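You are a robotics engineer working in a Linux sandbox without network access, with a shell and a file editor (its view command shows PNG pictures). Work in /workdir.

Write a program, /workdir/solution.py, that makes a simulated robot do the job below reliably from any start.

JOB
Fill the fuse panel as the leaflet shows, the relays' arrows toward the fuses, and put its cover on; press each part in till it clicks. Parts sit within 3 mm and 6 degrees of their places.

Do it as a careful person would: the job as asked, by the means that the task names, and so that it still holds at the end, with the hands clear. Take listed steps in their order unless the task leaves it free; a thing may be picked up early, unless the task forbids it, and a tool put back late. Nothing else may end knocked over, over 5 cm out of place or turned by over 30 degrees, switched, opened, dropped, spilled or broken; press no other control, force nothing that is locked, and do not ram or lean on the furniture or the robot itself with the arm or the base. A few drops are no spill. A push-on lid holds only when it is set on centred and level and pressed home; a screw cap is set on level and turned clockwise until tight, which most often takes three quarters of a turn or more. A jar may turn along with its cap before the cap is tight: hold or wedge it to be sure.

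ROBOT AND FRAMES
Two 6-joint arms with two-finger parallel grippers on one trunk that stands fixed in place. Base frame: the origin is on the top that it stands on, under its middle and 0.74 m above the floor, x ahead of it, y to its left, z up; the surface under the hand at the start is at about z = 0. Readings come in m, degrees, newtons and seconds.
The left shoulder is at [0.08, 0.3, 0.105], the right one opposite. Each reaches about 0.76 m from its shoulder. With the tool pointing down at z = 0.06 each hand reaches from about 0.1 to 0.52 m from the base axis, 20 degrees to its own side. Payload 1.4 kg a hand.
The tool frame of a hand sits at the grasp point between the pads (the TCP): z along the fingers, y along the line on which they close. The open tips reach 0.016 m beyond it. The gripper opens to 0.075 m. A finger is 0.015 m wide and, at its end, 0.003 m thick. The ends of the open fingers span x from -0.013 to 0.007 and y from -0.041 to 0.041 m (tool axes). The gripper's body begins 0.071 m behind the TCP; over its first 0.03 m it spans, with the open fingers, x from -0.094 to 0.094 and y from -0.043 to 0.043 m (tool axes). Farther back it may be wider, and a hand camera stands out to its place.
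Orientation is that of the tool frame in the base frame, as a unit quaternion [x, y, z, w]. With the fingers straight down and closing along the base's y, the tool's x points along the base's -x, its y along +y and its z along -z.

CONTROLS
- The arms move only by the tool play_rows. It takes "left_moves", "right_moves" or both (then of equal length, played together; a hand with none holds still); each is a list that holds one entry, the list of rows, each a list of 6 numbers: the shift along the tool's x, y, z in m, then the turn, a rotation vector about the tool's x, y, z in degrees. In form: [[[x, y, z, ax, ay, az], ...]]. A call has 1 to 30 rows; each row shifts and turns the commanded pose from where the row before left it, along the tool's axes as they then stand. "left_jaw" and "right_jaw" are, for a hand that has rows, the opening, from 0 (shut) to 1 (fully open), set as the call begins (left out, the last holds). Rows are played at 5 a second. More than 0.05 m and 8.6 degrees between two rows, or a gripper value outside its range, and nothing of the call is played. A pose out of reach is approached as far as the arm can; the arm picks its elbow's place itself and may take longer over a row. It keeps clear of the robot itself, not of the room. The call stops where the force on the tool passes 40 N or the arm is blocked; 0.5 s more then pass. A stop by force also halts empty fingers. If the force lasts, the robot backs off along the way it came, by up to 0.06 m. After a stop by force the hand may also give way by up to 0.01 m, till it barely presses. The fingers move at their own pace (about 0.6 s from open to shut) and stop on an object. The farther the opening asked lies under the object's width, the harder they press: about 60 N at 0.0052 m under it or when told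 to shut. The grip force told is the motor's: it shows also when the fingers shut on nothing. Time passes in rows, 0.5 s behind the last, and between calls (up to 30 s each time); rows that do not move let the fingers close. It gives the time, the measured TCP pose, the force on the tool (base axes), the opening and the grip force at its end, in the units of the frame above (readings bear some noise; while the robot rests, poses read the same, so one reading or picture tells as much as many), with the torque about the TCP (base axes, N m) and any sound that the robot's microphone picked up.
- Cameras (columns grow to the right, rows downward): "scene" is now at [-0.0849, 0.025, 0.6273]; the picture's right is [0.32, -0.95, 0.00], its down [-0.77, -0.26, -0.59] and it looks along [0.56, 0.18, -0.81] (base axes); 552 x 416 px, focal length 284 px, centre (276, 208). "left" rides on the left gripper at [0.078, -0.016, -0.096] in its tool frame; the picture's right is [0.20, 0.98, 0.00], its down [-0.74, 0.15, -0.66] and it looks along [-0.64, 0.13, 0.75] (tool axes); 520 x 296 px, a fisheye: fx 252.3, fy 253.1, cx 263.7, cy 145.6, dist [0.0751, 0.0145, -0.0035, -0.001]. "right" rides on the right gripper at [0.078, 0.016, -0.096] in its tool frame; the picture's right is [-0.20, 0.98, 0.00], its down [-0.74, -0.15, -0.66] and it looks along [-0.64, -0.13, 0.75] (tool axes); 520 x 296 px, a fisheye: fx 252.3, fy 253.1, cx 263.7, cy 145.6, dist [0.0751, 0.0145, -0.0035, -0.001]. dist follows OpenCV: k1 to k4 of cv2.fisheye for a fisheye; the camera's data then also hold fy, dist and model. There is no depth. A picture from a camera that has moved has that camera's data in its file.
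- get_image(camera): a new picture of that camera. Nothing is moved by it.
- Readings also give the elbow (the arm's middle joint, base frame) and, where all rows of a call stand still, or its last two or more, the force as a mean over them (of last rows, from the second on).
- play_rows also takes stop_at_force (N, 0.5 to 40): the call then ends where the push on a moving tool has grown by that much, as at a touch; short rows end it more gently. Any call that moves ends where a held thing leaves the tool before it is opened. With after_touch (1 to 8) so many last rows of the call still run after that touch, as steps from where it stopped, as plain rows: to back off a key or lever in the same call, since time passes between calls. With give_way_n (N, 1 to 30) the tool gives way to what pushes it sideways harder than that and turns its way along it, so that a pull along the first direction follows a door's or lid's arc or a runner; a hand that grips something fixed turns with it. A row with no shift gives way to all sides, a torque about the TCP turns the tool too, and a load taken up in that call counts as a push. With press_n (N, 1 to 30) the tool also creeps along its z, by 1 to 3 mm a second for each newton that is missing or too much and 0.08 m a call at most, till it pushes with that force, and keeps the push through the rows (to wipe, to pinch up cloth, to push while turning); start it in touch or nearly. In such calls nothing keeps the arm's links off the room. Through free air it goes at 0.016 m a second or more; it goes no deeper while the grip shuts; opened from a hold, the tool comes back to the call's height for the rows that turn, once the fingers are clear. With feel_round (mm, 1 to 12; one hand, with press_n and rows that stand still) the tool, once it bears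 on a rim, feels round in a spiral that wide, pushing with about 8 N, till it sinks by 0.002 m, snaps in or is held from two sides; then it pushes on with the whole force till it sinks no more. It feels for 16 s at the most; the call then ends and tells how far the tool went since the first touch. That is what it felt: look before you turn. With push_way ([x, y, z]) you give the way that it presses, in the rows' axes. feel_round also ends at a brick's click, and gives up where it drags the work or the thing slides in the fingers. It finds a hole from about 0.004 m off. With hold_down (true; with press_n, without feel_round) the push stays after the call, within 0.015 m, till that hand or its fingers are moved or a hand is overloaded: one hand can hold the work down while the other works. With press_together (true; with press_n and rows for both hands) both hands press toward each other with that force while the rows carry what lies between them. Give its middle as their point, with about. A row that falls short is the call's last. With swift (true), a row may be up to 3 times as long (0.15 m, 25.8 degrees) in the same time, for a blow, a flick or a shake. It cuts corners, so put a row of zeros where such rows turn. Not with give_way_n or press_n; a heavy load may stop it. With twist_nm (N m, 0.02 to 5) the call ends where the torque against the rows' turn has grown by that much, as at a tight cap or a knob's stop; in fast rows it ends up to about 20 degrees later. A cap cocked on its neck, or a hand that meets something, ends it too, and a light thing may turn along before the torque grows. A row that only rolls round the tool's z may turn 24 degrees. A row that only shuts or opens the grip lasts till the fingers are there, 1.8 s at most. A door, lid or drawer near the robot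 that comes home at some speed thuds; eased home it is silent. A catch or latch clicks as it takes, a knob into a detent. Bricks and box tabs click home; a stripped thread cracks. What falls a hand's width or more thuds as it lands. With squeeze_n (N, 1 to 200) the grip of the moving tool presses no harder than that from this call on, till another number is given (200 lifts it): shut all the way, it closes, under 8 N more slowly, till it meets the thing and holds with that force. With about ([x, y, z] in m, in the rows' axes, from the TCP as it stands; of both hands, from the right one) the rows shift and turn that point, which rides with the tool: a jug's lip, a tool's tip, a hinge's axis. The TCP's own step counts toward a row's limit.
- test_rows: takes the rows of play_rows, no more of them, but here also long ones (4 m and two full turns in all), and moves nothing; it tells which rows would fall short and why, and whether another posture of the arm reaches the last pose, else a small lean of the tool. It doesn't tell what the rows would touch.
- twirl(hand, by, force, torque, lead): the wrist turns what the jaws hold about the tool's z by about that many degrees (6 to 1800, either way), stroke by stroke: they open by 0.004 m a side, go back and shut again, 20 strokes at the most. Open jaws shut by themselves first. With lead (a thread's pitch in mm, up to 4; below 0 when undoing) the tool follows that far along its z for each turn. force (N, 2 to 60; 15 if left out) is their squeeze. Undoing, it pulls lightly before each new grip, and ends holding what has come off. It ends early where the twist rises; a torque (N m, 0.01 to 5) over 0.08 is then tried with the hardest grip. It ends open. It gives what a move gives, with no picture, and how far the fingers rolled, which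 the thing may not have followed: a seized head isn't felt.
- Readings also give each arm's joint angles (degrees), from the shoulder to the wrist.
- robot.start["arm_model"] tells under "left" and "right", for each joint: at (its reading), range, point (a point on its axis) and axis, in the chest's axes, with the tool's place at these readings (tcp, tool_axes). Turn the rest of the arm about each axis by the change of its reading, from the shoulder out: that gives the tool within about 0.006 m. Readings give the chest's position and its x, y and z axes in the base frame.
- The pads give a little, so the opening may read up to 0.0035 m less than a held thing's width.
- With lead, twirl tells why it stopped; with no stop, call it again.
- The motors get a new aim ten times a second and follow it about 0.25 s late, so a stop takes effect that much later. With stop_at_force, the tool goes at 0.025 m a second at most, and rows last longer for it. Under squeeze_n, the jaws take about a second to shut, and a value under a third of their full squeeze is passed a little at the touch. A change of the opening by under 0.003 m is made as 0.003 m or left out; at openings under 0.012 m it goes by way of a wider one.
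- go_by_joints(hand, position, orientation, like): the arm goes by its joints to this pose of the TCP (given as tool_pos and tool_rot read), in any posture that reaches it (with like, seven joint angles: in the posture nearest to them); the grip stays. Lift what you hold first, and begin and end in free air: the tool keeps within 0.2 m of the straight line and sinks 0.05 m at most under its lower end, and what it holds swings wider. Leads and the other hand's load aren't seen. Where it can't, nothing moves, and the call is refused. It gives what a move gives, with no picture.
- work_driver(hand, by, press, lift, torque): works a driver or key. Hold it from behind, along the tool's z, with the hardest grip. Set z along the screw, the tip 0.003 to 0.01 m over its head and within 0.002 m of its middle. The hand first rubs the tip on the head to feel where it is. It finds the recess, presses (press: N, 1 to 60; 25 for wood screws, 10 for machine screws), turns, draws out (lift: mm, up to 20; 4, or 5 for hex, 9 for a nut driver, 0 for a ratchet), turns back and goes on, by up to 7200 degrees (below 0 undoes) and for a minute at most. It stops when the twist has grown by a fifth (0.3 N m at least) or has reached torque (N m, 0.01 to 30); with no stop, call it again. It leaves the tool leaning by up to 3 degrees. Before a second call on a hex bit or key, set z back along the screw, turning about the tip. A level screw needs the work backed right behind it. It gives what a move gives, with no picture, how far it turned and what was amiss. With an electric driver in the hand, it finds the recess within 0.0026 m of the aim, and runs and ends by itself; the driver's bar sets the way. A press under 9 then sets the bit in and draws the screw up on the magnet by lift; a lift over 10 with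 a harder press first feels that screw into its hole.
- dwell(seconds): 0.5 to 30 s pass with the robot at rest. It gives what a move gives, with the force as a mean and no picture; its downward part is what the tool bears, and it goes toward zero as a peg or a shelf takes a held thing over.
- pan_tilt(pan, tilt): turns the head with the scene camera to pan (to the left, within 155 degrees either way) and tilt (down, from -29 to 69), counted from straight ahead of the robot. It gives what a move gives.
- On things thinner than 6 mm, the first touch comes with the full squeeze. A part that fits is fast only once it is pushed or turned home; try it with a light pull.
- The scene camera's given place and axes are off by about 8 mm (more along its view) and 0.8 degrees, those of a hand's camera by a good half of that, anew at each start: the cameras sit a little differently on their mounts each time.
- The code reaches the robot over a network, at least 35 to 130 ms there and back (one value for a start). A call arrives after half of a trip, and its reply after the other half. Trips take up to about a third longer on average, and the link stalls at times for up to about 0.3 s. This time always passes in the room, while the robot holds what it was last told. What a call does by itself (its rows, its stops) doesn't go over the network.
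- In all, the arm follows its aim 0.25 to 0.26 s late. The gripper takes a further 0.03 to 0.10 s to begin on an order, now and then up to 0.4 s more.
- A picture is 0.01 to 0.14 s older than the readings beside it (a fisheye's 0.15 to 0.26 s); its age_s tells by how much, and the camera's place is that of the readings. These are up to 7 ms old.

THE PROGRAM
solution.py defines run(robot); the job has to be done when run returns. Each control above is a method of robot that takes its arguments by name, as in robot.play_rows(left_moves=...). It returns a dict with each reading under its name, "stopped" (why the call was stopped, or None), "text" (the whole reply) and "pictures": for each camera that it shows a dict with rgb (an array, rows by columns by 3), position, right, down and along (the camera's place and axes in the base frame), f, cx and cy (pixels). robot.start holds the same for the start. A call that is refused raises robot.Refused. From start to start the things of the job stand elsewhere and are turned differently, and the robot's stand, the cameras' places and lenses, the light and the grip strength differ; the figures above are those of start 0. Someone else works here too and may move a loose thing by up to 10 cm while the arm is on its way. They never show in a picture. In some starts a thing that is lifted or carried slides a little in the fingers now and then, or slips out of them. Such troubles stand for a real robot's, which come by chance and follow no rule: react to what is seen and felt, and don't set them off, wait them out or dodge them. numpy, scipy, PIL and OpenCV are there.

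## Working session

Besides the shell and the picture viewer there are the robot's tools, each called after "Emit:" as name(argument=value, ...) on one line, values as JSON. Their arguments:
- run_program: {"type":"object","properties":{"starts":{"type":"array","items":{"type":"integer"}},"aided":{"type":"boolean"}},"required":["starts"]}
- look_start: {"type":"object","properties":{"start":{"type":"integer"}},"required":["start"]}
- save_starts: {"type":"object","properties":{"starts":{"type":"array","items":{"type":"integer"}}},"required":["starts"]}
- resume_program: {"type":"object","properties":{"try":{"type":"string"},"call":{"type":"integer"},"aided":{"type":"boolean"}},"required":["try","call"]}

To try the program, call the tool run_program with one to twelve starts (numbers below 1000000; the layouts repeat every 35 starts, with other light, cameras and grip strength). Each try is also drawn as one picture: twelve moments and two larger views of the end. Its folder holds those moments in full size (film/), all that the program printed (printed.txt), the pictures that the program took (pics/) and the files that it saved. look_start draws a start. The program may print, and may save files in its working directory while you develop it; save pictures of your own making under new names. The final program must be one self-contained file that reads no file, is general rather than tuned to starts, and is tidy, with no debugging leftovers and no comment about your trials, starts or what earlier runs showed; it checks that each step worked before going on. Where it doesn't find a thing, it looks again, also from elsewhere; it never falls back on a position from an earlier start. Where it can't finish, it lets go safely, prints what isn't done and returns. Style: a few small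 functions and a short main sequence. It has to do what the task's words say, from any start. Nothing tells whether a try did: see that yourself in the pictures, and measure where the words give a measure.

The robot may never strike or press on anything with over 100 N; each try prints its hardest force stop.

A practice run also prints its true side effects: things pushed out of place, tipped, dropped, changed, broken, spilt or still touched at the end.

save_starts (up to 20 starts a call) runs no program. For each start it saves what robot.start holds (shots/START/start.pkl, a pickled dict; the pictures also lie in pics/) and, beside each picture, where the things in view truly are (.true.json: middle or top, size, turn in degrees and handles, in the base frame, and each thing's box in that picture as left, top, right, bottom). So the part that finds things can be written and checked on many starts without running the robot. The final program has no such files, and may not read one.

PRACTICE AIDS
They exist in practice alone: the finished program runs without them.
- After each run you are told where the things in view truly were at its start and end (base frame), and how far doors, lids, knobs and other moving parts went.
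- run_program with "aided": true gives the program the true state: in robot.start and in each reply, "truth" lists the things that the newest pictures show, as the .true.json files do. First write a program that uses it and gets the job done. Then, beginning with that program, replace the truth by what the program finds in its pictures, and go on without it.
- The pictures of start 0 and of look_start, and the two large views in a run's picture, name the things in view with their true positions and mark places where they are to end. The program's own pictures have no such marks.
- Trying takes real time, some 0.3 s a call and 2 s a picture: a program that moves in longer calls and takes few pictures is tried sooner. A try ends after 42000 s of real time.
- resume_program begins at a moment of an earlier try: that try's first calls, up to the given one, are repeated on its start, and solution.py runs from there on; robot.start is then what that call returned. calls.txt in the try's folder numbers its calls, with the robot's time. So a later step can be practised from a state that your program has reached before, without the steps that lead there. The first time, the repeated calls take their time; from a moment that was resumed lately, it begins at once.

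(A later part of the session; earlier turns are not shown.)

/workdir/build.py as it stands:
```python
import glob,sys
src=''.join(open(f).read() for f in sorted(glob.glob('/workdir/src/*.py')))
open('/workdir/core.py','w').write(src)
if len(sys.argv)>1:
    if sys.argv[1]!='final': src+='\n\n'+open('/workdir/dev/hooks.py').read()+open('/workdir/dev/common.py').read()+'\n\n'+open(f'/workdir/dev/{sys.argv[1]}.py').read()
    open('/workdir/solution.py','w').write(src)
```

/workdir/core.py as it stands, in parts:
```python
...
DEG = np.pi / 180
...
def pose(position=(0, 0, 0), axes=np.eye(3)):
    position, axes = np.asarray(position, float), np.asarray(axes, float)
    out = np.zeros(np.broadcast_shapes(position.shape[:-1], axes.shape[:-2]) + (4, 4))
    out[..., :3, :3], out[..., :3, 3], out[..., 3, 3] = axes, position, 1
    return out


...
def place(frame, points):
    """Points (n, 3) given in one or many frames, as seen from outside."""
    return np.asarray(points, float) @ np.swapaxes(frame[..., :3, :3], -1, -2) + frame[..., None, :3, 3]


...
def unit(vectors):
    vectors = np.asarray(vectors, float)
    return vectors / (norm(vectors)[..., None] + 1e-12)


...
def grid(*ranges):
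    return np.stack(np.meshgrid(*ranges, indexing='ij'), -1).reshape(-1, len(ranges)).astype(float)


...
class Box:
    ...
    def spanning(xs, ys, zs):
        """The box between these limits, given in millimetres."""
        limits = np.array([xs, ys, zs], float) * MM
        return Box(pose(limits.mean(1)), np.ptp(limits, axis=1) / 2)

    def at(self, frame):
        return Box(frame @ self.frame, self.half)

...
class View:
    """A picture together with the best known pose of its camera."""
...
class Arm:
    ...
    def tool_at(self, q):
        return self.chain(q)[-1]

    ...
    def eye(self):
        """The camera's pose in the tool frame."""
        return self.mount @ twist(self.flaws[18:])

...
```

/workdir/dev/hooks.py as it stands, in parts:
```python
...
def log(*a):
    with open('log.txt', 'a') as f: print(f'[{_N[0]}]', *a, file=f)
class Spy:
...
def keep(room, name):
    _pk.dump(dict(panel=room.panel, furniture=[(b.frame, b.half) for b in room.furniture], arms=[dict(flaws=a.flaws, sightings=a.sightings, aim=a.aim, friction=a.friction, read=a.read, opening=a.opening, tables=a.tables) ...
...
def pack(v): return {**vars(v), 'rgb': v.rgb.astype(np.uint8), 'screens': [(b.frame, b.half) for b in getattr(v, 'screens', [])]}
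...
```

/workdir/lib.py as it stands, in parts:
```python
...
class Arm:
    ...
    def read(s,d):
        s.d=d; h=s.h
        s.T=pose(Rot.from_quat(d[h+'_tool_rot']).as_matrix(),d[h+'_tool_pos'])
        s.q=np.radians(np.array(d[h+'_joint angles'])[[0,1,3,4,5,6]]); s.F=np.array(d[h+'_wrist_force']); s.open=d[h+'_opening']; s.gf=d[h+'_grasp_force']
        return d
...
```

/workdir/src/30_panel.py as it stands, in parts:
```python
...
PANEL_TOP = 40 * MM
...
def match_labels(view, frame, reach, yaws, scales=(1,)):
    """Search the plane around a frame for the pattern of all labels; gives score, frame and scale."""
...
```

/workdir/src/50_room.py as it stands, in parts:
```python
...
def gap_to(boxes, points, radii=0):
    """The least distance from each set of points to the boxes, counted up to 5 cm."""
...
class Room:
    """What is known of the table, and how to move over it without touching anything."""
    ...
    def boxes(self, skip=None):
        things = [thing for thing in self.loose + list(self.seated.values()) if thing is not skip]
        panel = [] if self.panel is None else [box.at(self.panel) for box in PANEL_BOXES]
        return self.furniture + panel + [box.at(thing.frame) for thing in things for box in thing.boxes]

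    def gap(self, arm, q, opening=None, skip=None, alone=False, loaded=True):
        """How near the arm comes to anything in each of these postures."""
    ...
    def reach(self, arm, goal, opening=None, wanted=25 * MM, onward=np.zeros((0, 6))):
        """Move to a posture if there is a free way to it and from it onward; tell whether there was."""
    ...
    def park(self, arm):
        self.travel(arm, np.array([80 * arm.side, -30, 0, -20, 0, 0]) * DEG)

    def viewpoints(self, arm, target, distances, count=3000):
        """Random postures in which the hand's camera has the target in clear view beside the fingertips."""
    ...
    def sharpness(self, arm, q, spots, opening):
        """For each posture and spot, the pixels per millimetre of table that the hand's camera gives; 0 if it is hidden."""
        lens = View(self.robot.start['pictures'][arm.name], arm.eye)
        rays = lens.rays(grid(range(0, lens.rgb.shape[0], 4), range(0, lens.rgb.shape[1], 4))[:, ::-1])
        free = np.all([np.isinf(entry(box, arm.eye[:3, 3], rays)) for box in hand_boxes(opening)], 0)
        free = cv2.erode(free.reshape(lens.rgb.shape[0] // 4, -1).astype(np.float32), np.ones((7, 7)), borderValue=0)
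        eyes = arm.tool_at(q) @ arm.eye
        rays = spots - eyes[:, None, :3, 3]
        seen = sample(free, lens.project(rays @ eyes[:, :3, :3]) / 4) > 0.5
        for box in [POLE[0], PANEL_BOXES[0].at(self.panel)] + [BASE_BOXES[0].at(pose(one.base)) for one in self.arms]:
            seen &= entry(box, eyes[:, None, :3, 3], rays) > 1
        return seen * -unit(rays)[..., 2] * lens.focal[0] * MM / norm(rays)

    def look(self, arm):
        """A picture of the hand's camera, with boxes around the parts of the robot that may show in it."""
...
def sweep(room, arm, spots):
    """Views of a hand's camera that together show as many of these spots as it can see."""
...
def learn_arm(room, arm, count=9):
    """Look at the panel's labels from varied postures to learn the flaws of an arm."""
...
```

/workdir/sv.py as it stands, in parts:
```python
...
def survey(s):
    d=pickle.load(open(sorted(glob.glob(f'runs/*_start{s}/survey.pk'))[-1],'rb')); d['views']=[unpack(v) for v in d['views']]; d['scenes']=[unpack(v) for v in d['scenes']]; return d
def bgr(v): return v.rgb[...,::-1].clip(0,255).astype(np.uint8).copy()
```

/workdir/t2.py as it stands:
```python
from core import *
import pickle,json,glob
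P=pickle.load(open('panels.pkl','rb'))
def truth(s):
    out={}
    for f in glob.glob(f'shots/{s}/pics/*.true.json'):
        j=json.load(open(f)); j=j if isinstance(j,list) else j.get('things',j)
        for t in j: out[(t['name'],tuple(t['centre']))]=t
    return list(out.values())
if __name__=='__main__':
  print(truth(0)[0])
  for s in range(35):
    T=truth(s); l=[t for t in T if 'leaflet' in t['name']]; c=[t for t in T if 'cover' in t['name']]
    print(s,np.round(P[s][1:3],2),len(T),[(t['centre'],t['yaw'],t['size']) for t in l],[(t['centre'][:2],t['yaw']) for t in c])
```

View /workdir/v/a.png

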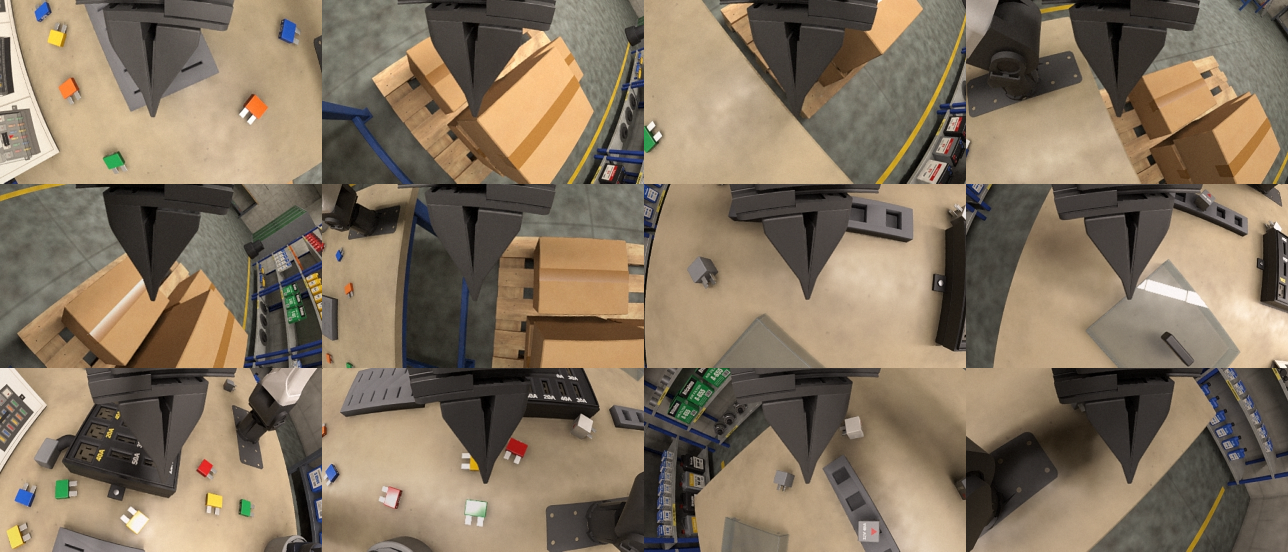

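View /workdir/v/b.png

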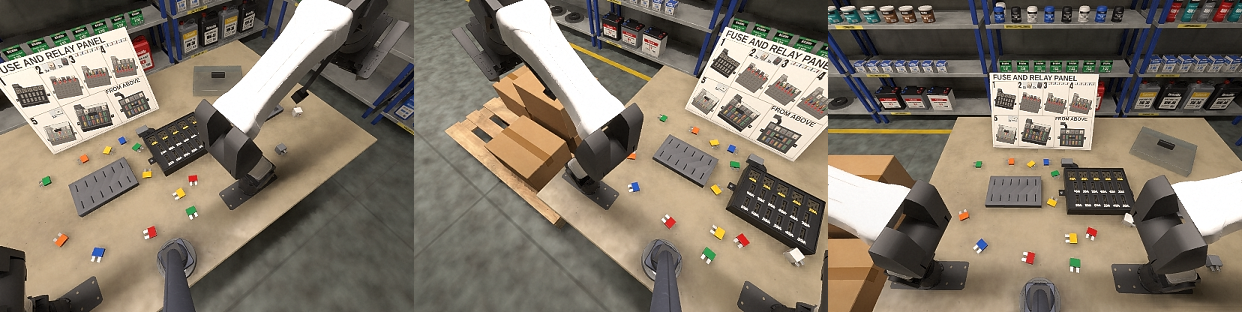

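```bash
cd /workdir && cat > t9.py <<'E'
from t2 import *
np.set_printoptions(precision=3,suppress=True,linewidth=170)
R=[]
for s in range(35):
    T=[t for t in truth(s) if 'fuse' in t['name'] and 'amp' in t['name'] or 'relay' in t['name']]
    for t in T:
        R.append(np.array(t['centre'][:2])-P[s][1:3]); z=0.014 if 'relay' in t['name'] else 0.005
        if abs(t['centre'][2]-z)>0.0011 or abs(t.get('tilt',0)-90)>4: print(s,t['name'][:9],R[-1],t['centre'][2],t['yaw'],t.get('tilt'),t['foot_top_z'])
R=np.array(R); print(len(R),np.percentile(R,[0,1,99,100],axis=0))
E
python3 t9.py
```

```text
6 grey rela [-0.067 -0.29 ] 0.025 -119.0 0 [0.007, 0.044]
7 fifty amp [0.081 0.094] 0.021 -27.0 34 [-0.002, 0.043]
12 grey rela [-0.004 -0.133] 0.018 -117.0 104 [0.0, 0.036]
14 thirty am [0.018 0.145] 0.007 68.0 90 [0.0, 0.014]
16 fifty amp [-0.006  0.149] 0.009 90.0 103 [0.0, 0.018]
17 sixty amp [0.092 0.117] 0.009 0.0 60 [-0.004, 0.021]
18 thirty am [-0.017  0.132] 0.009 136.0 105 [0.0, 0.018]
19 twenty am [-0.025  0.113] 0.009 142.0 104 [0.0, 0.017]
20 thirty am [-0.025  0.274] 0.025 -90.0 0 [0.008, 0.042]
20 fifty amp [0.098 0.103] 0.015 -140.0 90 [0.0, 0.029]
23 grey rela [-0.075 -0.297] 0.025 -90.0 0 [0.007, 0.044]
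25 fifty amp [-0.005  0.141] 0.011 136.0 81 [0.001, 0.02]
31 forty amp [-0.016  0.149] 0.007 90.0 83 [-0.001, 0.016]
31 grey rela [-0.009 -0.133] 0.018 -82.0 90 [0.0, 0.036]
559 [[-0.295 -0.528]
 [-0.267 -0.481]
 [ 0.196  0.484]
 [ 0.238  0.518]]
```

```bash
cd /workdir && python3 - <<'E'
p='src/50_room.py'; s=open(p).read()
s=s.replace("np.array([80 * arm.side, -30, 0, -20, 0, 0]) * DEG","np.array([75 * arm.side, -8, -5, -25, 0, 0]) * DEG"); open(p,'w').write(s)
E
cat > dev/e1.py <<'E'
def run(robot):
    robot = Spy(robot); room = Room(robot); L, R = room.arms; truth = {}
    def note():
        for t in robot.truth or []: truth[t['name'], tuple(t['centre'])] = t
    note()
    for a in room.arms: room.park(a)
    robot.pan_tilt(pan=0, tilt=48); robot.dwell(seconds=0.5); v = View(robot.get_image(camera='scene')['pictures']['scene']); scenes = [pack(v)]; note()
    sc, P, _ = match_labels(v, pose([0.33, 0, PANEL_TOP]), np.array([0.16, 0.32]), np.arange(-12, 13, 2) * DEG)
    room.panel = P; log(sc, P[:3, 3])
    room.furniture += [Box.spanning((200, 400), (-100, 350), (-42, 260)).at(P), Box.spanning((120, 450), (-450, -100), (-42, 40)).at(P)]
    views = []; close = []
    for a in room.arms:
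        learn_arm(room, a); log(a.name, len(a.sightings), a.flaws[:6] / DEG, a.eye[:3, 3] * 1000, room.panel[:3, 3] * 1000, robot.t)
        if a is L: room.park(a)
    spots = place(room.panel, grid(np.arange(-0.32, 0.32, 0.025), np.arange(-0.55, 0.56, 0.025), [-0.03]))
    spots = spots[gap_to(room.boxes()[:3] + room.boxes()[4:], spots[:, None]) > 0]
    for a in (R, L):
        new = sweep(room, a, spots[spots[:, 1] * a.side > -0.01]); views += new; log('views', len(new), robot.t); note()
        for t in list(truth.values()):
            c = np.array(t['centre'])
            if ('amp' in t['name'] or 'relay' in t['name']) and abs(t['centre'][2] - (0.014 if 'relay' in t['name'] else 0.005)) > 0.0011 and c[1] * a.side > 0:
                Q = room.viewpoints(a, c, (0.13, 0.17), 6000)[:800]; Q = Q[room.gap(a, Q, 0.06) > 0.02]; Q = Q[room.sharpness(a, Q, c + grid((-0.012, 0.012), (-0.012, 0.012), [0]), 0.06).min(1) > 0.8]
                d = unit((a.tool_at(Q) @ a.eye)[:, :3, 3] - c)
                for w in ([0, 0, 1], [1, 0, 1], [-1, 0, 1]):
                    if any(room.reach(a, q, 0.06, 0.015) for q in Q[np.argsort(-d @ unit(w))[:4]]): close.append((t, pack(room.look(a))))
        room.park(a)
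    keep(room, 'cal'); _pk.dump(dict(views=[pack(v) for v in views], close=close, scenes=scenes, rough=P, panel=room.panel, truth=list(truth.values())), open('survey.pk', 'wb'))
E
python3 build.py e1
```

```text
(no output)
```

Emit:
run_program(starts=[6,7,12,14,16,17,19,20,25,27,31], aided=true)

```text
start 6: the program ran to its end; ended at 300 s after 188 calls; force stops 0; side effects: none; picture: runs/022_start6/film.png
truly, at the start (base frame, m): fifty amp fuse middle [0.177, -0.158, 0.005], turned 154.0 degrees; thirty amp fuse middle [0.403, -0.061, 0.005], turned -158.0 degrees; twenty amp fuse middle [0.288, -0.045, 0.005], turned -27.0 degrees; sixty amp fuse middle [0.467, -0.032, 0.005], turned -88.0 degrees; forty amp fuse middle [0.236, 0.253, 0.005], turned 27.0 degrees; thirty amp fuse middle [0.088, -0.098, 0.005], turned 173.0 degrees; twenty amp fuse middle [0.451, 0.03, 0.005], turned -135.0 degrees; sixty amp fuse middle [0.136, 0.177, 0.005], turned 139.0 degrees; fifty amp fuse middle [0.107, 0.033, 0.005], turned 77.0 degrees; twenty amp fuse middle [0.162, -0.095, 0.005], turned 88.0 degrees; forty amp fuse middle [0.468, 0.122, 0.005], turned 95.0 degrees; thirty amp fuse middle [0.452, 0.252, 0.005], turned 90.0 degrees; grey relay middle [0.095, -0.479, 0.014], turned 176.0 degrees; white relay middle [0.217, -0.285, 0.014], turned -120.0 degrees; grey relay middle [0.255, -0.506, 0.025], turned -119.0 degrees; grey relay middle [0.36, -0.653, 0.014], turned 48.0 degrees
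truly, at the end (base frame, m): fifty amp fuse middle [0.177, -0.158, 0.005], turned 154.0 degrees; thirty amp fuse middle [0.403, -0.061, 0.005], turned -158.0 degrees; twenty amp fuse middle [0.288, -0.045, 0.005], turned -27.0 degrees; sixty amp fuse middle [0.467, -0.032, 0.005], turned -88.0 degrees; forty amp fuse middle [0.236, 0.253, 0.005], turned 27.0 degrees; thirty amp fuse middle [0.088, -0.098, 0.005], turned 173.0 degrees; twenty amp fuse middle [0.451, 0.03, 0.005], turned -135.0 degrees; sixty amp fuse middle [0.136, 0.177, 0.005], turned 139.0 degrees; fifty amp fuse middle [0.107, 0.033, 0.005], turned 77.0 degrees; twenty amp fuse middle [0.162, -0.095, 0.005], turned 88.0 degrees; forty amp fuse middle [0.468, 0.122, 0.005], turned 95.0 degrees; thirty amp fuse middle [0.452, 0.252, 0.005], turned 90.0 degrees; grey relay middle [0.095, -0.479, 0.014], turned 176.0 degrees; white relay middle [0.217, -0.285, 0.014], turned -120.0 degrees; grey relay middle [0.36, -0.653, 0.014], turned 48.0 degrees; white relay middle [0.197, -0.664, 0.014], turned -24.0 degrees

start 7: the program ran to its end; ended at 263 s after 161 calls; force stops 0; side effects: none; picture: runs/022_start7/film.png
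truly, at the start (base frame, m): fifty amp fuse middle [0.476, 0.209, 0.005], turned 26.0 degrees; thirty amp fuse middle [0.378, 0.236, 0.005], turned -54.0 degrees; twenty amp fuse middle [0.076, -0.135, 0.005], turned -114.0 degrees; sixty amp fuse middle [0.413, -0.054, 0.005], turned 6.0 degrees; forty amp fuse middle [0.187, 0.102, 0.005], turned -26.0 degrees; thirty amp fuse middle [0.223, 0.176, 0.005], turned -12.0 degrees; twenty amp fuse middle [0.211, -0.126, 0.005], turned -94.0 degrees; sixty amp fuse middle [0.215, -0.034, 0.005], turned 85.0 degrees; fifty amp fuse middle [0.425, -0.112, 0.021], turned -27.0 degrees; twenty amp fuse middle [0.131, -0.047, 0.005], turned -62.0 degrees; forty amp fuse middle [0.463, -0.01, 0.005], turned -88.0 degrees; thirty amp fuse middle [0.317, 0.279, 0.005], turned 9.0 degrees; grey relay middle [0.152, -0.173, 0.014], turned 73.0 degrees; grey relay middle [0.218, -0.315, 0.014], turned -3.0 degrees; grey relay middle [0.18, -0.49, 0.014], turned -177.0 degrees; white relay middle [0.08, -0.616, 0.014], turned 73.0 degrees
truly, at the end (base frame, m): fifty amp fuse middle [0.476, 0.209, 0.005], turned 26.0 degrees; thirty amp fuse middle [0.378, 0.236, 0.005], turned -54.0 degrees; twenty amp fuse middle [0.076, -0.135, 0.005], turned -114.0 degrees; sixty amp fuse middle [0.413, -0.054, 0.005], turned 6.0 degrees; forty amp fuse middle [0.187, 0.102, 0.005], turned -26.0 degrees; thirty amp fuse middle [0.223, 0.176, 0.005], turned -12.0 degrees; twenty amp fuse middle [0.211, -0.126, 0.005], turned -94.0 degrees; sixty amp fuse middle [0.215, -0.034, 0.005], turned 85.0 degrees; fifty amp fuse middle [0.425, -0.112, 0.021], turned -27.0 degrees; twenty amp fuse middle [0.131, -0.047, 0.005], turned -62.0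 degrees; forty amp fuse middle [0.463, -0.01, 0.005], turned -88.0 degrees; thirty amp fuse middle [0.317, 0.279, 0.005], turned 9.0 degrees; grey relay middle [0.152, -0.173, 0.014], turned 73.0 degrees; white relay middle [0.137, -0.371, 0.014], turned 97.0 degrees; grey relay middle [0.218, -0.315, 0.014], turned -3.0 degrees; white relay middle [0.08, -0.616, 0.014], turned 73.0 degrees

start 12: the program ran to its end; ended at 275 s after 171 calls; force stops 0; side effects: none; picture: runs/022_start12/film.png
truly, at the start (base frame, m): fifty amp fuse middle [0.477, 0.343, 0.005], turned -4.0 degrees; thirty amp fuse middle [0.39, 0.342, 0.005], turned 9.0 degrees; twenty amp fuse middle [0.177, 0.53, 0.005], turned 100.0 degrees; sixty amp fuse middle [0.45, 0.626, 0.005], turned -35.0 degrees; forty amp fuse middle [0.134, 0.621, 0.005], turned 127.0 degrees; thirty amp fuse middle [0.461, 0.152, 0.005], turned -158.0 degrees; twenty amp fuse middle [0.325, 0.367, 0.005], turned 41.0 degrees; sixty amp fuse middle [0.222, 0.119, 0.005], turned -179.0 degrees; fifty amp fuse middle [0.441, 0.335, 0.005], turned -88.0 degrees; twenty amp fuse middle [0.223, 0.315, 0.005], turned 45.0 degrees; forty amp fuse middle [0.475, 0.441, 0.005], turned -16.0 degrees; thirty amp fuse middle [0.42, 0.429, 0.005], turned -109.0 degrees; grey relay middle [0.177, 0.055, 0.014], turned -111.0 degrees; white relay middle [0.178, 0.188, 0.014], turned -9.0 degrees; grey relay middle [0.312, 0.063, 0.018], turned -117.0 degrees; grey relay middle [0.113, -0.119, 0.014], turned -103.0 degrees
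truly, at the end (base frame, m): fifty amp fuse middle [0.477, 0.343, 0.005], turned -4.0 degrees; thirty amp fuse middle [0.39, 0.342, 0.005], turned 9.0 degrees; sixty amp fuse middle [0.45, 0.626, 0.005], turned -35.0 degrees; thirty amp fuse middle [0.461, 0.152, 0.005], turned -158.0 degrees; twenty amp fuse middle [0.325, 0.367, 0.005], turned 41.0 degrees; sixty amp fuse middle [0.222, 0.119, 0.005], turned -179.0 degrees; fifty amp fuse middle [0.441, 0.335, 0.005], turned -88.0 degrees; twenty amp fuse middle [0.223, 0.315, 0.005], turned 45.0 degrees; forty amp fuse middle [0.475, 0.441, 0.005], turned -16.0 degrees; thirty amp fuse middle [0.42, 0.429, 0.005], turned -109.0 degrees; grey relay middle [0.177, 0.055, 0.014], turned -111.0 degrees; white relay middle [0.178, 0.188, 0.014], turned -9.0 degrees; grey relay middle [0.312, 0.063, 0.018], turned -117.0 degrees; grey relay middle [0.113, -0.119, 0.014], turned -103.0 degrees; white relay middle [0.364, -0.008, 0.014], turned 157.0 degrees; clear cover middle [0.46, -0.225, 0.028], turned -87.0 degrees

start 14: the program ran to its end; ended at 362 s after 187 calls; force stops 0; side effects: none; picture: runs/022_start14/film.png
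truly, at the start (base frame, m): fifty amp fuse middle [0.452, 0.338, 0.005], turned -108.0 degrees; thirty amp fuse middle [0.448, 0.168, 0.005], turned -148.0 degrees; twenty amp fuse middle [0.492, 0.229, 0.005], turned 65.0 degrees; sixty amp fuse middle [0.491, 0.514, 0.005], turned -104.0 degrees; forty amp fuse middle [0.154, 0.219, 0.005], turned 125.0 degrees; thirty amp fuse middle [0.203, 0.493, 0.005], turned -136.0 degrees; twenty amp fuse middle [0.416, 0.441, 0.005], turned -96.0 degrees; sixty amp fuse middle [0.386, 0.366, 0.005], turned 26.0 degrees; fifty amp fuse middle [0.274, 0.36, 0.005], turned -23.0 degrees; twenty amp fuse middle [0.479, 0.578, 0.005], turned 114.0 degrees; forty amp fuse middle [0.155, 0.307, 0.005], turned 130.0 degrees; thirty amp fuse middle [0.336, 0.347, 0.007], turned 68.0 degrees; grey relay middle [0.138, -0.13, 0.014], turned -10.0 degrees; white relay middle [0.178, 0.144, 0.014], turned 97.0 degrees; grey relay middle [0.181, -0.243, 0.014], turned -31.0 degrees; grey relay middle [0.556, 0.122, 0.014], turned -176.0 degrees
truly, at the end (base frame, m): fifty amp fuse middle [0.452, 0.338, 0.005], turned -108.0 degrees; thirty amp fuse middle [0.448, 0.168, 0.005], turned -148.0 degrees; twenty amp fuse middle [0.492, 0.229, 0.005], turned 65.0 degrees; sixty amp fuse middle [0.491, 0.514, 0.005], turned -104.0 degrees; forty amp fuse middle [0.154, 0.219, 0.005], turned 125.0 degrees; thirty amp fuse middle [0.203, 0.493, 0.005], turned -136.0 degrees; twenty amp fuse middle [0.416, 0.441, 0.005], turned -96.0 degrees; sixty amp fuse middle [0.386, 0.366, 0.005], turned 26.0 degrees; fifty amp fuse middle [0.274, 0.36, 0.005], turned -23.0 degrees; twenty amp fuse middle [0.479, 0.578, 0.005], turned 114.0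 degrees; forty amp fuse middle [0.155, 0.307, 0.005], turned 130.0 degrees; thirty amp fuse middle [0.336, 0.347, 0.007], turned 68.0 degrees; grey relay middle [0.138, -0.13, 0.014], turned -10.0 degrees; white relay middle [0.178, 0.144, 0.014], turned 97.0 degrees; grey relay middle [0.181, -0.243, 0.014], turned -31.0 degrees; grey relay middle [0.556, 0.122, 0.014], turned -176.0 degrees

start 16: the program ran to its end; ended at 351 s after 200 calls; force stops 0; side effects: none; picture: runs/022_start16/film.png
truly, at the start (base frame, m): fifty amp fuse middle [0.491, 0.062, 0.005], turned -157.0 degrees; thirty amp fuse middle [0.493, -0.014, 0.005], turned 164.0 degrees; twenty amp fuse middle [0.48, 0.236, 0.005], turned -36.0 degrees; sixty amp fuse middle [0.49, -0.077, 0.005], turned 120.0 degrees; forty amp fuse middle [0.432, 0.071, 0.005], turned 21.0 degrees; thirty amp fuse middle [0.188, 0.191, 0.005], turned 128.0 degrees; twenty amp fuse middle [0.101, -0.165, 0.005], turned -121.0 degrees; sixty amp fuse middle [0.219, -0.128, 0.005], turned -14.0 degrees; fifty amp fuse middle [0.326, -0.065, 0.009], turned 90.0 degrees; twenty amp fuse middle [0.359, 0.304, 0.005], turned -12.0 degrees; forty amp fuse middle [0.417, 0.163, 0.005], turned 12.0 degrees; thirty amp fuse middle [0.081, 0.029, 0.005], turned -123.0 degrees; grey relay middle [0.343, -0.365, 0.014], turned -162.0 degrees; white relay middle [0.173, -0.201, 0.014], turned -130.0 degrees; grey relay middle [0.108, -0.657, 0.014], turned -4.0 degrees; grey relay middle [0.381, -0.449, 0.014], turned -152.0 degrees
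truly, at the end (base frame, m): fifty amp fuse middle [0.491, 0.062, 0.005], turned -157.0 degrees; thirty amp fuse middle [0.493, -0.014, 0.005], turned 164.0 degrees; twenty amp fuse middle [0.48, 0.236, 0.005], turned -36.0 degrees; sixty amp fuse middle [0.49, -0.077, 0.005], turned 120.0 degrees; forty amp fuse middle [0.432, 0.071, 0.005], turned 21.0 degrees; thirty amp fuse middle [0.188, 0.191, 0.005], turned 128.0 degrees; twenty amp fuse middle [0.101, -0.165, 0.005], turned -121.0 degrees; sixty amp fuse middle [0.219, -0.128, 0.005], turned -14.0 degrees; fifty amp fuse middle [0.326, -0.065, 0.009], turned 90.0 degrees; twenty amp fuse middle [0.359, 0.304, 0.005], turned -12.0 degrees; forty amp fuse middle [0.417, 0.163, 0.005], turned 12.0 degrees; thirty amp fuse middle [0.081, 0.029, 0.005], turned -123.0 degrees; grey relay middle [0.343, -0.365, 0.014], turned -162.0 degrees; white relay middle [0.173, -0.201, 0.014], turned -130.0 degrees; grey relay middle [0.108, -0.657, 0.014], turned -4.0 degrees; grey relay middle [0.381, -0.449, 0.014], turned -152.0 degrees

start 17: the program ran to its end; ended at 332 s after 180 calls; force stops 0; side effects: none; picture: runs/022_start17/film.png
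truly, at the start (base frame, m): fifty amp fuse middle [0.422, 0.518, 0.005], turned -138.0 degrees; thirty amp fuse middle [0.435, 0.433, 0.005], turned 31.0 degrees; twenty amp fuse middle [0.145, 0.45, 0.005], turned 69.0 degrees; sixty amp fuse middle [0.426, 0.303, 0.009], turned 0.0 degrees; forty amp fuse middle [0.209, 0.606, 0.005], turned 89.0 degrees; thirty amp fuse middle [0.489, 0.214, 0.005], turned -69.0 degrees; twenty amp fuse middle [0.16, 0.227, 0.005], turned -123.0 degrees; sixty amp fuse middle [0.499, 0.372, 0.005], turned -34.0 degrees; fifty amp fuse middle [0.474, 0.594, 0.005], turned 88.0 degrees; twenty amp fuse middle [0.201, 0.347, 0.005], turned 126.0 degrees; forty amp fuse middle [0.164, 0.485, 0.005], turned 73.0 degrees; thirty amp fuse middle [0.404, 0.632, 0.005], turned -174.0 degrees; grey relay middle [0.422, -0.243, 0.014], turned -154.0 degrees; white relay middle [0.308, -0.238, 0.014], turned 153.0 degrees; grey relay middle [0.13, -0.065, 0.014], turned -2.0 degrees; grey relay middle [0.242, -0.296, 0.014], turned -95.0 degrees
truly, at the end (base frame, m): fifty amp fuse middle [0.422, 0.518, 0.005], turned -138.0 degrees; thirty amp fuse middle [0.435, 0.433, 0.005], turned 31.0 degrees; sixty amp fuse middle [0.426, 0.303, 0.009], turned 0.0 degrees; thirty amp fuse middle [0.489, 0.214, 0.005], turned -69.0 degrees; twenty amp fuse middle [0.16, 0.227, 0.005], turned -123.0 degrees; sixty amp fuse middle [0.499, 0.372, 0.005], turned -34.0 degrees; fifty amp fuse middle [0.474, 0.594, 0.005], turned 88.0 degrees; twenty amp fuse middle [0.201, 0.347, 0.005], turned 126.0 degrees; thirty amp fuse middle [0.404, 0.632, 0.005], turned -174.0 degrees; grey relay middle [0.422, -0.243, 0.014], turned -154.0 degrees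; white relay middle [0.308, -0.238, 0.014], turned 153.0 degrees; grey relay middle [0.13, -0.065, 0.014], turned -2.0 degrees; grey relay middle [0.242, -0.296, 0.014], turned -95.0 degrees; white relay middle [0.103, -0.011, 0.014], turned -57.0 degrees; clear cover middle [0.473, -0.043, 0.028], turned -130.0 degrees

start 19: the program crashed; ended at 158 s after 76 calls; force stops 0; side effects: none; picture: runs/022_start19/film.png
truly, at the start (base frame, m): fifty amp fuse middle [0.289, 0.332, 0.005], turned -158.0 degrees; thirty amp fuse middle [0.181, 0.195, 0.005], turned 5.0 degrees; twenty amp fuse middle [0.428, 0.061, 0.005], turned -95.0 degrees; sixty amp fuse middle [0.425, -0.144, 0.005], turned -84.0 degrees; forty amp fuse middle [0.347, -0.021, 0.005], turned -25.0 degrees; thirty amp fuse middle [0.435, 0.229, 0.005], turned 99.0 degrees; twenty amp fuse middle [0.257, -0.019, 0.009], turned 142.0 degrees; sixty amp fuse middle [0.168, -0.121, 0.005], turned -12.0 degrees; fifty amp fuse middle [0.18, 0.002, 0.005], turned 108.0 degrees; twenty amp fuse middle [0.228, 0.321, 0.005], turned -29.0 degrees; forty amp fuse middle [0.368, 0.037, 0.005], turned 135.0 degrees; thirty amp fuse middle [0.385, 0.172, 0.005], turned 121.0 degrees; grey relay middle [0.333, -0.395, 0.014], turned 87.0 degrees; white relay middle [0.16, -0.237, 0.014], turned 37.0 degrees; grey relay middle [0.14, -0.483, 0.014], turned -23.0 degrees; grey relay middle [0.384, -0.223, 0.014], turned 0.0 degrees
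truly, at the end (base frame, m): fifty amp fuse middle [0.289, 0.332, 0.005], turned -158.0 degrees; thirty amp fuse middle [0.181, 0.195, 0.005], turned 5.0 degrees; twenty amp fuse middle [0.428, 0.061, 0.005], turned -95.0 degrees; sixty amp fuse middle [0.425, -0.144, 0.005], turned -84.0 degrees; forty amp fuse middle [0.347, -0.021, 0.005], turned -25.0 degrees; thirty amp fuse middle [0.435, 0.229, 0.005], turned 99.0 degrees; twenty amp fuse middle [0.257, -0.019, 0.009], turned 142.0 degrees; sixty amp fuse middle [0.168, -0.121, 0.005], turned -12.0 degrees; fifty amp fuse middle [0.18, 0.002, 0.005], turned 108.0 degrees; twenty amp fuse middle [0.228, 0.321, 0.005], turned -29.0 degrees; forty amp fuse middle [0.368, 0.037, 0.005], turned 135.0 degrees; thirty amp fuse middle [0.385, 0.172, 0.005], turned 121.0 degrees; grey relay middle [0.333, -0.395, 0.014], turned 87.0 degrees; white relay middle [0.16, -0.237, 0.014], turned 37.0 degrees; grey relay middle [0.14, -0.483, 0.014], turned -23.0 degrees; grey relay middle [0.384, -0.223, 0.014], turned 0.0 degrees
Traceback (most recent call last):
  File "solution.py", line 948, in run
    learn_arm(room, a); log(a.name, len(a.sightings), a.flaws[:6] / DEG, a.eye[:3, 3] * 1000, room.panel[:3, 3] * 1000, robot.t)
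    ~~~~~~~~~^^^^^^^^^
  File "solution.py", line 847, in learn_arm
    if room.reach(arm, goal, 0, 0.04 if unsure else 0.025):
       ~~~~~~~~~~^^^^^^^^^^^^^^^^^^^^^^^^^^^^^^^^^^^^^^^^^
  File "solution.py", line 774, in reach
    arm.follow(path, opening)
    ~~~~~~~~~~^^^^^^^^^^^^^^^
  File "solution.py", line 597, in follow
    self.send(self.as_read(np.array(path), np.array(ways)) + self.friction * ways, opening)
    ~~~~~~~~~^^^^^^^^^^^^^^^^^^^^^^^^^^^^^^^^^^^^^^^^^^^^^^^^^^^^^^^^^^^^^^^^^^^^^^^^^^^^^^
  File "solution.py", line 899, in _logsend
    _send(a, aims, *r, **k)
    ~~~~~^^^^^^^^^^^^^^^^^^
  File "solution.py", line 588, in send
    raise Trouble(f'the {self.name} arm was stopped: {self.reply["stopped"] or "out of reach"}')
<run_path>.Trouble: the right arm was stopped: out of reach

start 20: the program ran to its end; ended at 323 s after 195 calls; force stops 0; side effects: none; picture: runs/022_start20/film.png
truly, at the start (base frame, m): fifty amp fuse middle [0.488, 0.375, 0.005], turned -77.0 degrees; thirty amp fuse middle [0.303, 0.372, 0.025], turned -90.0 degrees; twenty amp fuse middle [0.36, 0.231, 0.005], turned -151.0 degrees; sixty amp fuse middle [0.195, 0.425, 0.005], turned -152.0 degrees; thirty amp fuse middle [0.453, 0.306, 0.005], turned -109.0 degrees; twenty amp fuse middle [0.127, 0.203, 0.005], turned -114.0 degrees; sixty amp fuse middle [0.421, 0.369, 0.005], turned 179.0 degrees; fifty amp fuse middle [0.426, 0.201, 0.015], turned -140.0 degrees; twenty amp fuse middle [0.139, 0.111, 0.005], turned -100.0 degrees; forty amp fuse middle [0.205, 0.235, 0.005], turned 71.0 degrees; thirty amp fuse middle [0.479, 0.237, 0.005], turned -140.0 degrees; grey relay middle [0.341, -0.361, 0.014], turned -40.0 degrees;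 white relay middle [0.487, 0.098, 0.014], turned 105.0 degrees; grey relay middle [0.054, -0.1, 0.014], turned 158.0 degrees; grey relay middle [0.08, 0.031, 0.014], turned -167.0 degrees; white relay middle [0.25, -0.383, 0.014], turned 43.0 degrees
truly, at the end (base frame, m): fifty amp fuse middle [0.488, 0.375, 0.005], turned -77.0 degrees; thirty amp fuse middle [0.303, 0.372, 0.025], turned -90.0 degrees; twenty amp fuse middle [0.36, 0.231, 0.005], turned -151.0 degrees; sixty amp fuse middle [0.195, 0.425, 0.005], turned -152.0 degrees; forty amp fuse middle [0.181, 0.365, 0.005], turned -141.0 degrees; thirty amp fuse middle [0.453, 0.306, 0.005], turned -109.0 degrees; twenty amp fuse middle [0.127, 0.203, 0.005], turned -114.0 degrees; sixty amp fuse middle [0.421, 0.369, 0.005], turned 179.0 degrees; twenty amp fuse middle [0.139, 0.111, 0.005], turned -100.0 degrees; forty amp fuse middle [0.205, 0.235, 0.005], turned 71.0 degrees; thirty amp fuse middle [0.479, 0.237, 0.005], turned -140.0 degrees; grey relay middle [0.341, -0.361, 0.014], turned -40.0 degrees; white relay middle [0.487, 0.098, 0.014], turned 105.0 degrees; grey relay middle [0.054, -0.1, 0.014], turned 158.0 degrees; grey relay middle [0.08, 0.031, 0.014], turned -167.0 degrees; white relay middle [0.25, -0.383, 0.014], turned 43.0 degrees

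start 25: the program ran to its end; ended at 320 s after 186 calls; force stops 0; side effects: none; picture: runs/022_start25/film.png
truly, at the start (base frame, m): fifty amp fuse middle [0.234, -0.024, 0.005], turned 103.0 degrees; thirty amp fuse middle [0.393, 0.0, 0.005], turned 37.0 degrees; twenty amp fuse middle [0.554, 0.234, 0.005], turned -48.0 degrees; sixty amp fuse middle [0.455, -0.265, 0.005], turned -84.0 degrees; forty amp fuse middle [0.449, 0.2, 0.005], turned 33.0 degrees; thirty amp fuse middle [0.482, 0.022, 0.005], turned 124.0 degrees; twenty amp fuse middle [0.477, -0.166, 0.005], turned -177.0 degrees; sixty amp fuse middle [0.476, -0.107, 0.005], turned 43.0 degrees; fifty amp fuse middle [0.319, -0.017, 0.011], turned 136.0 degrees; twenty amp fuse middle [0.417, 0.099, 0.005], turned 154.0 degrees; forty amp fuse middle [0.423, 0.301, 0.005], turned -115.0 degrees; thirty amp fuse middle [0.195, 0.031, 0.005], turned 118.0 degrees; grey relay middle [0.071, -0.465, 0.014], turned 136.0 degrees; white relay middle [0.175, -0.093, 0.014], turned 171.0 degrees; grey relay middle [0.159, -0.284, 0.014], turned 19.0 degrees; grey relay middle [0.293, -0.619, 0.014], turned 8.0 degrees
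truly, at the end (base frame, m): fifty amp fuse middle [0.234, -0.024, 0.005], turned 103.0 degrees; thirty amp fuse middle [0.393, 0.0, 0.005], turned 37.0 degrees; twenty amp fuse middle [0.554, 0.234, 0.005], turned -48.0 degrees; sixty amp fuse middle [0.455, -0.265, 0.005], turned -84.0 degrees; forty amp fuse middle [0.449, 0.2, 0.005], turned 33.0 degrees; thirty amp fuse middle [0.482, 0.022, 0.005], turned 124.0 degrees; twenty amp fuse middle [0.477, -0.166, 0.005], turned -177.0 degrees; sixty amp fuse middle [0.476, -0.107, 0.005], turned 43.0 degrees; fifty amp fuse middle [0.272, 0.021, 0.005], turned 84.0 degrees; twenty amp fuse middle [0.417, 0.099, 0.005], turned 154.0 degrees; forty amp fuse middle [0.423, 0.301, 0.005], turned -115.0 degrees; thirty amp fuse middle [0.195, 0.031, 0.005], turned 118.0 degrees; grey relay middle [0.071, -0.465, 0.014], turned 136.0 degrees; white relay middle [0.175, -0.093, 0.014], turned 171.0 degrees; grey relay middle [0.159, -0.284, 0.014], turned 19.0 degrees; grey relay middle [0.293, -0.619, 0.014], turned 8.0 degrees

start 27: the program ran to its end; ended at 332 s after 179 calls; force stops 0; side effects: none; picture: runs/022_start27/film.png
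truly, at the start (base frame, m): fifty amp fuse middle [0.329, 0.287, 0.005], turned 102.0 degrees; thirty amp fuse middle [0.014, 0.145, 0.005], turned 161.0 degrees; twenty amp fuse middle [0.099, 0.035, 0.005], turned 92.0 degrees; sixty amp fuse middle [0.267, 0.176, 0.005], turned -9.0 degrees; forty amp fuse middle [0.142, 0.205, 0.005], turned 92.0 degrees; thirty amp fuse middle [0.35, 0.172, 0.005], turned 17.0 degrees; twenty amp fuse middle [0.109, -0.018, 0.005], turned -26.0 degrees; sixty amp fuse middle [0.335, -0.052, 0.005], turned 23.0 degrees; fifty amp fuse middle [0.192, 0.432, 0.005], turned 152.0 degrees; twenty amp fuse middle [0.074, 0.137, 0.005], turned 82.0 degrees; forty amp fuse middle [0.379, 0.429, 0.005], turned -43.0 degrees; thirty amp fuse middle [0.334, 0.232, 0.005], turned -106.0 degrees; grey relay middle [0.218, -0.35, 0.014], turned -115.0 degrees; white relay middle [0.105, -0.121, 0.014], turned 102.0 degrees; grey relay middle [0.025, -0.138, 0.014], turned -155.0 degrees; grey relay middle [-0.04, -0.266, 0.014], turned -47.0 degrees
truly, at the end (base frame, m): fifty amp fuse middle [0.329, 0.287, 0.005], turned 102.0 degrees; thirty amp fuse middle [0.014, 0.145, 0.005], turned 161.0 degrees; twenty amp fuse middle [0.099, 0.035, 0.005], turned 92.0 degrees; sixty amp fuse middle [0.267, 0.176, 0.005], turned -9.0 degrees; forty amp fuse middle [0.142, 0.205, 0.005], turned 92.0 degrees; thirty amp fuse middle [0.35, 0.172, 0.005], turned 17.0 degrees; twenty amp fuse middle [0.109, -0.018, 0.005], turned -26.0 degrees; sixty amp fuse middle [0.335, -0.052, 0.005], turned 23.0 degrees; fifty amp fuse middle [0.192, 0.432, 0.005], turned 152.0 degrees; twenty amp fuse middle [0.074, 0.137, 0.005], turned 82.0 degrees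; forty amp fuse middle [0.379, 0.429, 0.005], turned -43.0 degrees; thirty amp fuse middle [0.334, 0.232, 0.005], turned -106.0 degrees; grey relay middle [0.218, -0.35, 0.014], turned -115.0 degrees; white relay middle [0.105, -0.121, 0.014], turned 102.0 degrees; grey relay middle [0.025, -0.138, 0.014], turned -155.0 degrees; grey relay middle [-0.04, -0.266, 0.014], turned -47.0 degrees

start 31: the program ran to its end; ended at 331 s after 187 calls; force stops 0; side effects: none; picture: runs/022_start31/film.png
truly, at the start (base frame, m): fifty amp fuse middle [0.423, 0.076, 0.005], turned -117.0 degrees; thirty amp fuse middle [0.209, -0.018, 0.005], turned 147.0 degrees; twenty amp fuse middle [0.397, -0.021, 0.005], turned -48.0 degrees; sixty amp fuse middle [0.169, 0.054, 0.005], turned 176.0 degrees; forty amp fuse middle [0.463, 0.248, 0.005], turned 179.0 degrees; thirty amp fuse middle [0.143, 0.206, 0.005], turned 33.0 degrees; twenty amp fuse middle [0.198, -0.183, 0.005], turned -112.0 degrees; sixty amp fuse middle [0.268, -0.017, 0.005], turned -79.0 degrees; fifty amp fuse middle [0.438, 0.154, 0.005], turned -138.0 degrees; twenty amp fuse middle [0.222, 0.27, 0.005], turned -93.0 degrees; forty amp fuse middle [0.33, -0.007, 0.007], turned 90.0 degrees; thirty amp fuse middle [0.099, 0.02, 0.005], turned -168.0 degrees; grey relay middle [0.114, -0.155, 0.014], turned -26.0 degrees; white relay middle [0.467, -0.161, 0.014], turned -105.0 degrees; grey relay middle [0.083, -0.466, 0.014], turned 0.0 degrees; grey relay middle [0.337, -0.289, 0.018], turned -82.0 degrees
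truly, at the end (base frame, m): fifty amp fuse middle [0.423, 0.076, 0.005], turned -117.0 degrees; thirty amp fuse middle [0.209, -0.018, 0.005], turned 147.0 degrees; twenty amp fuse middle [0.397, -0.021, 0.005], turned -48.0 degrees; sixty amp fuse middle [0.169, 0.054, 0.005], turned 176.0 degrees; forty amp fuse middle [0.463, 0.248, 0.005], turned 179.0 degrees; thirty amp fuse middle [0.143, 0.206, 0.005], turned 33.0 degrees; twenty amp fuse middle [0.198, -0.183, 0.005], turned -112.0 degrees; sixty amp fuse middle [0.268, -0.017, 0.005], turned -79.0 degrees; fifty amp fuse middle [0.438, 0.154, 0.005], turned -138.0 degrees; twenty amp fuse middle [0.222, 0.27, 0.005], turned -93.0 degrees; forty amp fuse middle [0.33, -0.007, 0.007], turned 90.0 degrees; thirty amp fuse middle [0.099, 0.02, 0.005], turned -168.0 degrees; grey relay middle [0.114, -0.155, 0.014], turned -26.0 degrees; white relay middle [0.467, -0.161, 0.014], turned -105.0 degrees; grey relay middle [0.083, -0.466, 0.014], turned 0.0 degrees; grey relay middle [0.337, -0.289, 0.018], turned -82.0 degrees
```

```bash
cd /workdir; grep -h "views\|right 9\|left 9" runs/022*/log.txt | cut -c1-130 | head -16; cat runs/022*/printed.txt | tail
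```

```text
[44] left 9 [ 0.   -0.21 -0.4  -0.68  0.12  0.3 ] [ 74.68 -19.51 -91.23] [331.78 200.09  39.98] 78.1
[81] right 9 [-1.62  0.3  -1.    2.98  0.58  1.94] [ 87.4   17.4  -98.83] [330.57 195.4   39.94] 143.3
[112] views 10 184.7
[160] views 15 258.9
[46] left 9 [-0.   -0.05 -0.5   1.69 -2.62 -0.86] [ 81.66 -14.99 -95.76] [320.63 193.4   39.94] 89.0
[89] right 9 [-0.1   1.03 -1.53  0.85  1.58  5.42] [ 88.67  14.94 -99.5 ] [324.96 203.73  39.9 ] 174.3
[121] views 10 229.2
[176] views 16 343.4
[55] left 9 [ 0.    0.47 -1.1  -0.15  1.01  1.81] [ 78.39 -14.53 -96.25] [ 335.58 -201.49   39.99] 96.9
[102] right 9 [-1.86 -0.42  0.27 -0.98  2.79  2.07] [  79.08   25.01 -100.45] [ 332.05 -202.67   39.91] 191.6
[159] views 18 289.5
[198] views 9 346.9
[60] left 9 [ 0.   -0.46  0.48  3.43 -1.56 -1.21] [ 71.27 -13.22 -90.9 ] [309.45 195.34  40.04] 112.6
[96] right 9 [ 1.91  0.77 -0.71 -0.03 -0.7   4.02] [ 88.34  17.44 -99.13] [314.7  206.74  40.04] 194.2
[127] views 10 238.0
[177] views 15 323.4
    ~~~~~~~~~~^^^^^^^^^^^^^^^
  File "solution.py", line 597, in follow
    self.send(self.as_read(np.array(path), np.array(ways)) + self.friction * ways, opening)
    ~~~~~~~~~^^^^^^^^^^^^^^^^^^^^^^^^^^^^^^^^^^^^^^^^^^^^^^^^^^^^^^^^^^^^^^^^^^^^^^^^^^^^^^
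  File "solution.py", line 899, in _logsend
    _send(a, aims, *r, **k)
    ~~~~~^^^^^^^^^^^^^^^^^^
  File "solution.py", line 588, in send
    raise Trouble(f'the {self.name} arm was stopped: {self.reply["stopped"] or "out of reach"}')
<run_path>.Trouble: the right arm was stopped: out of reach
```

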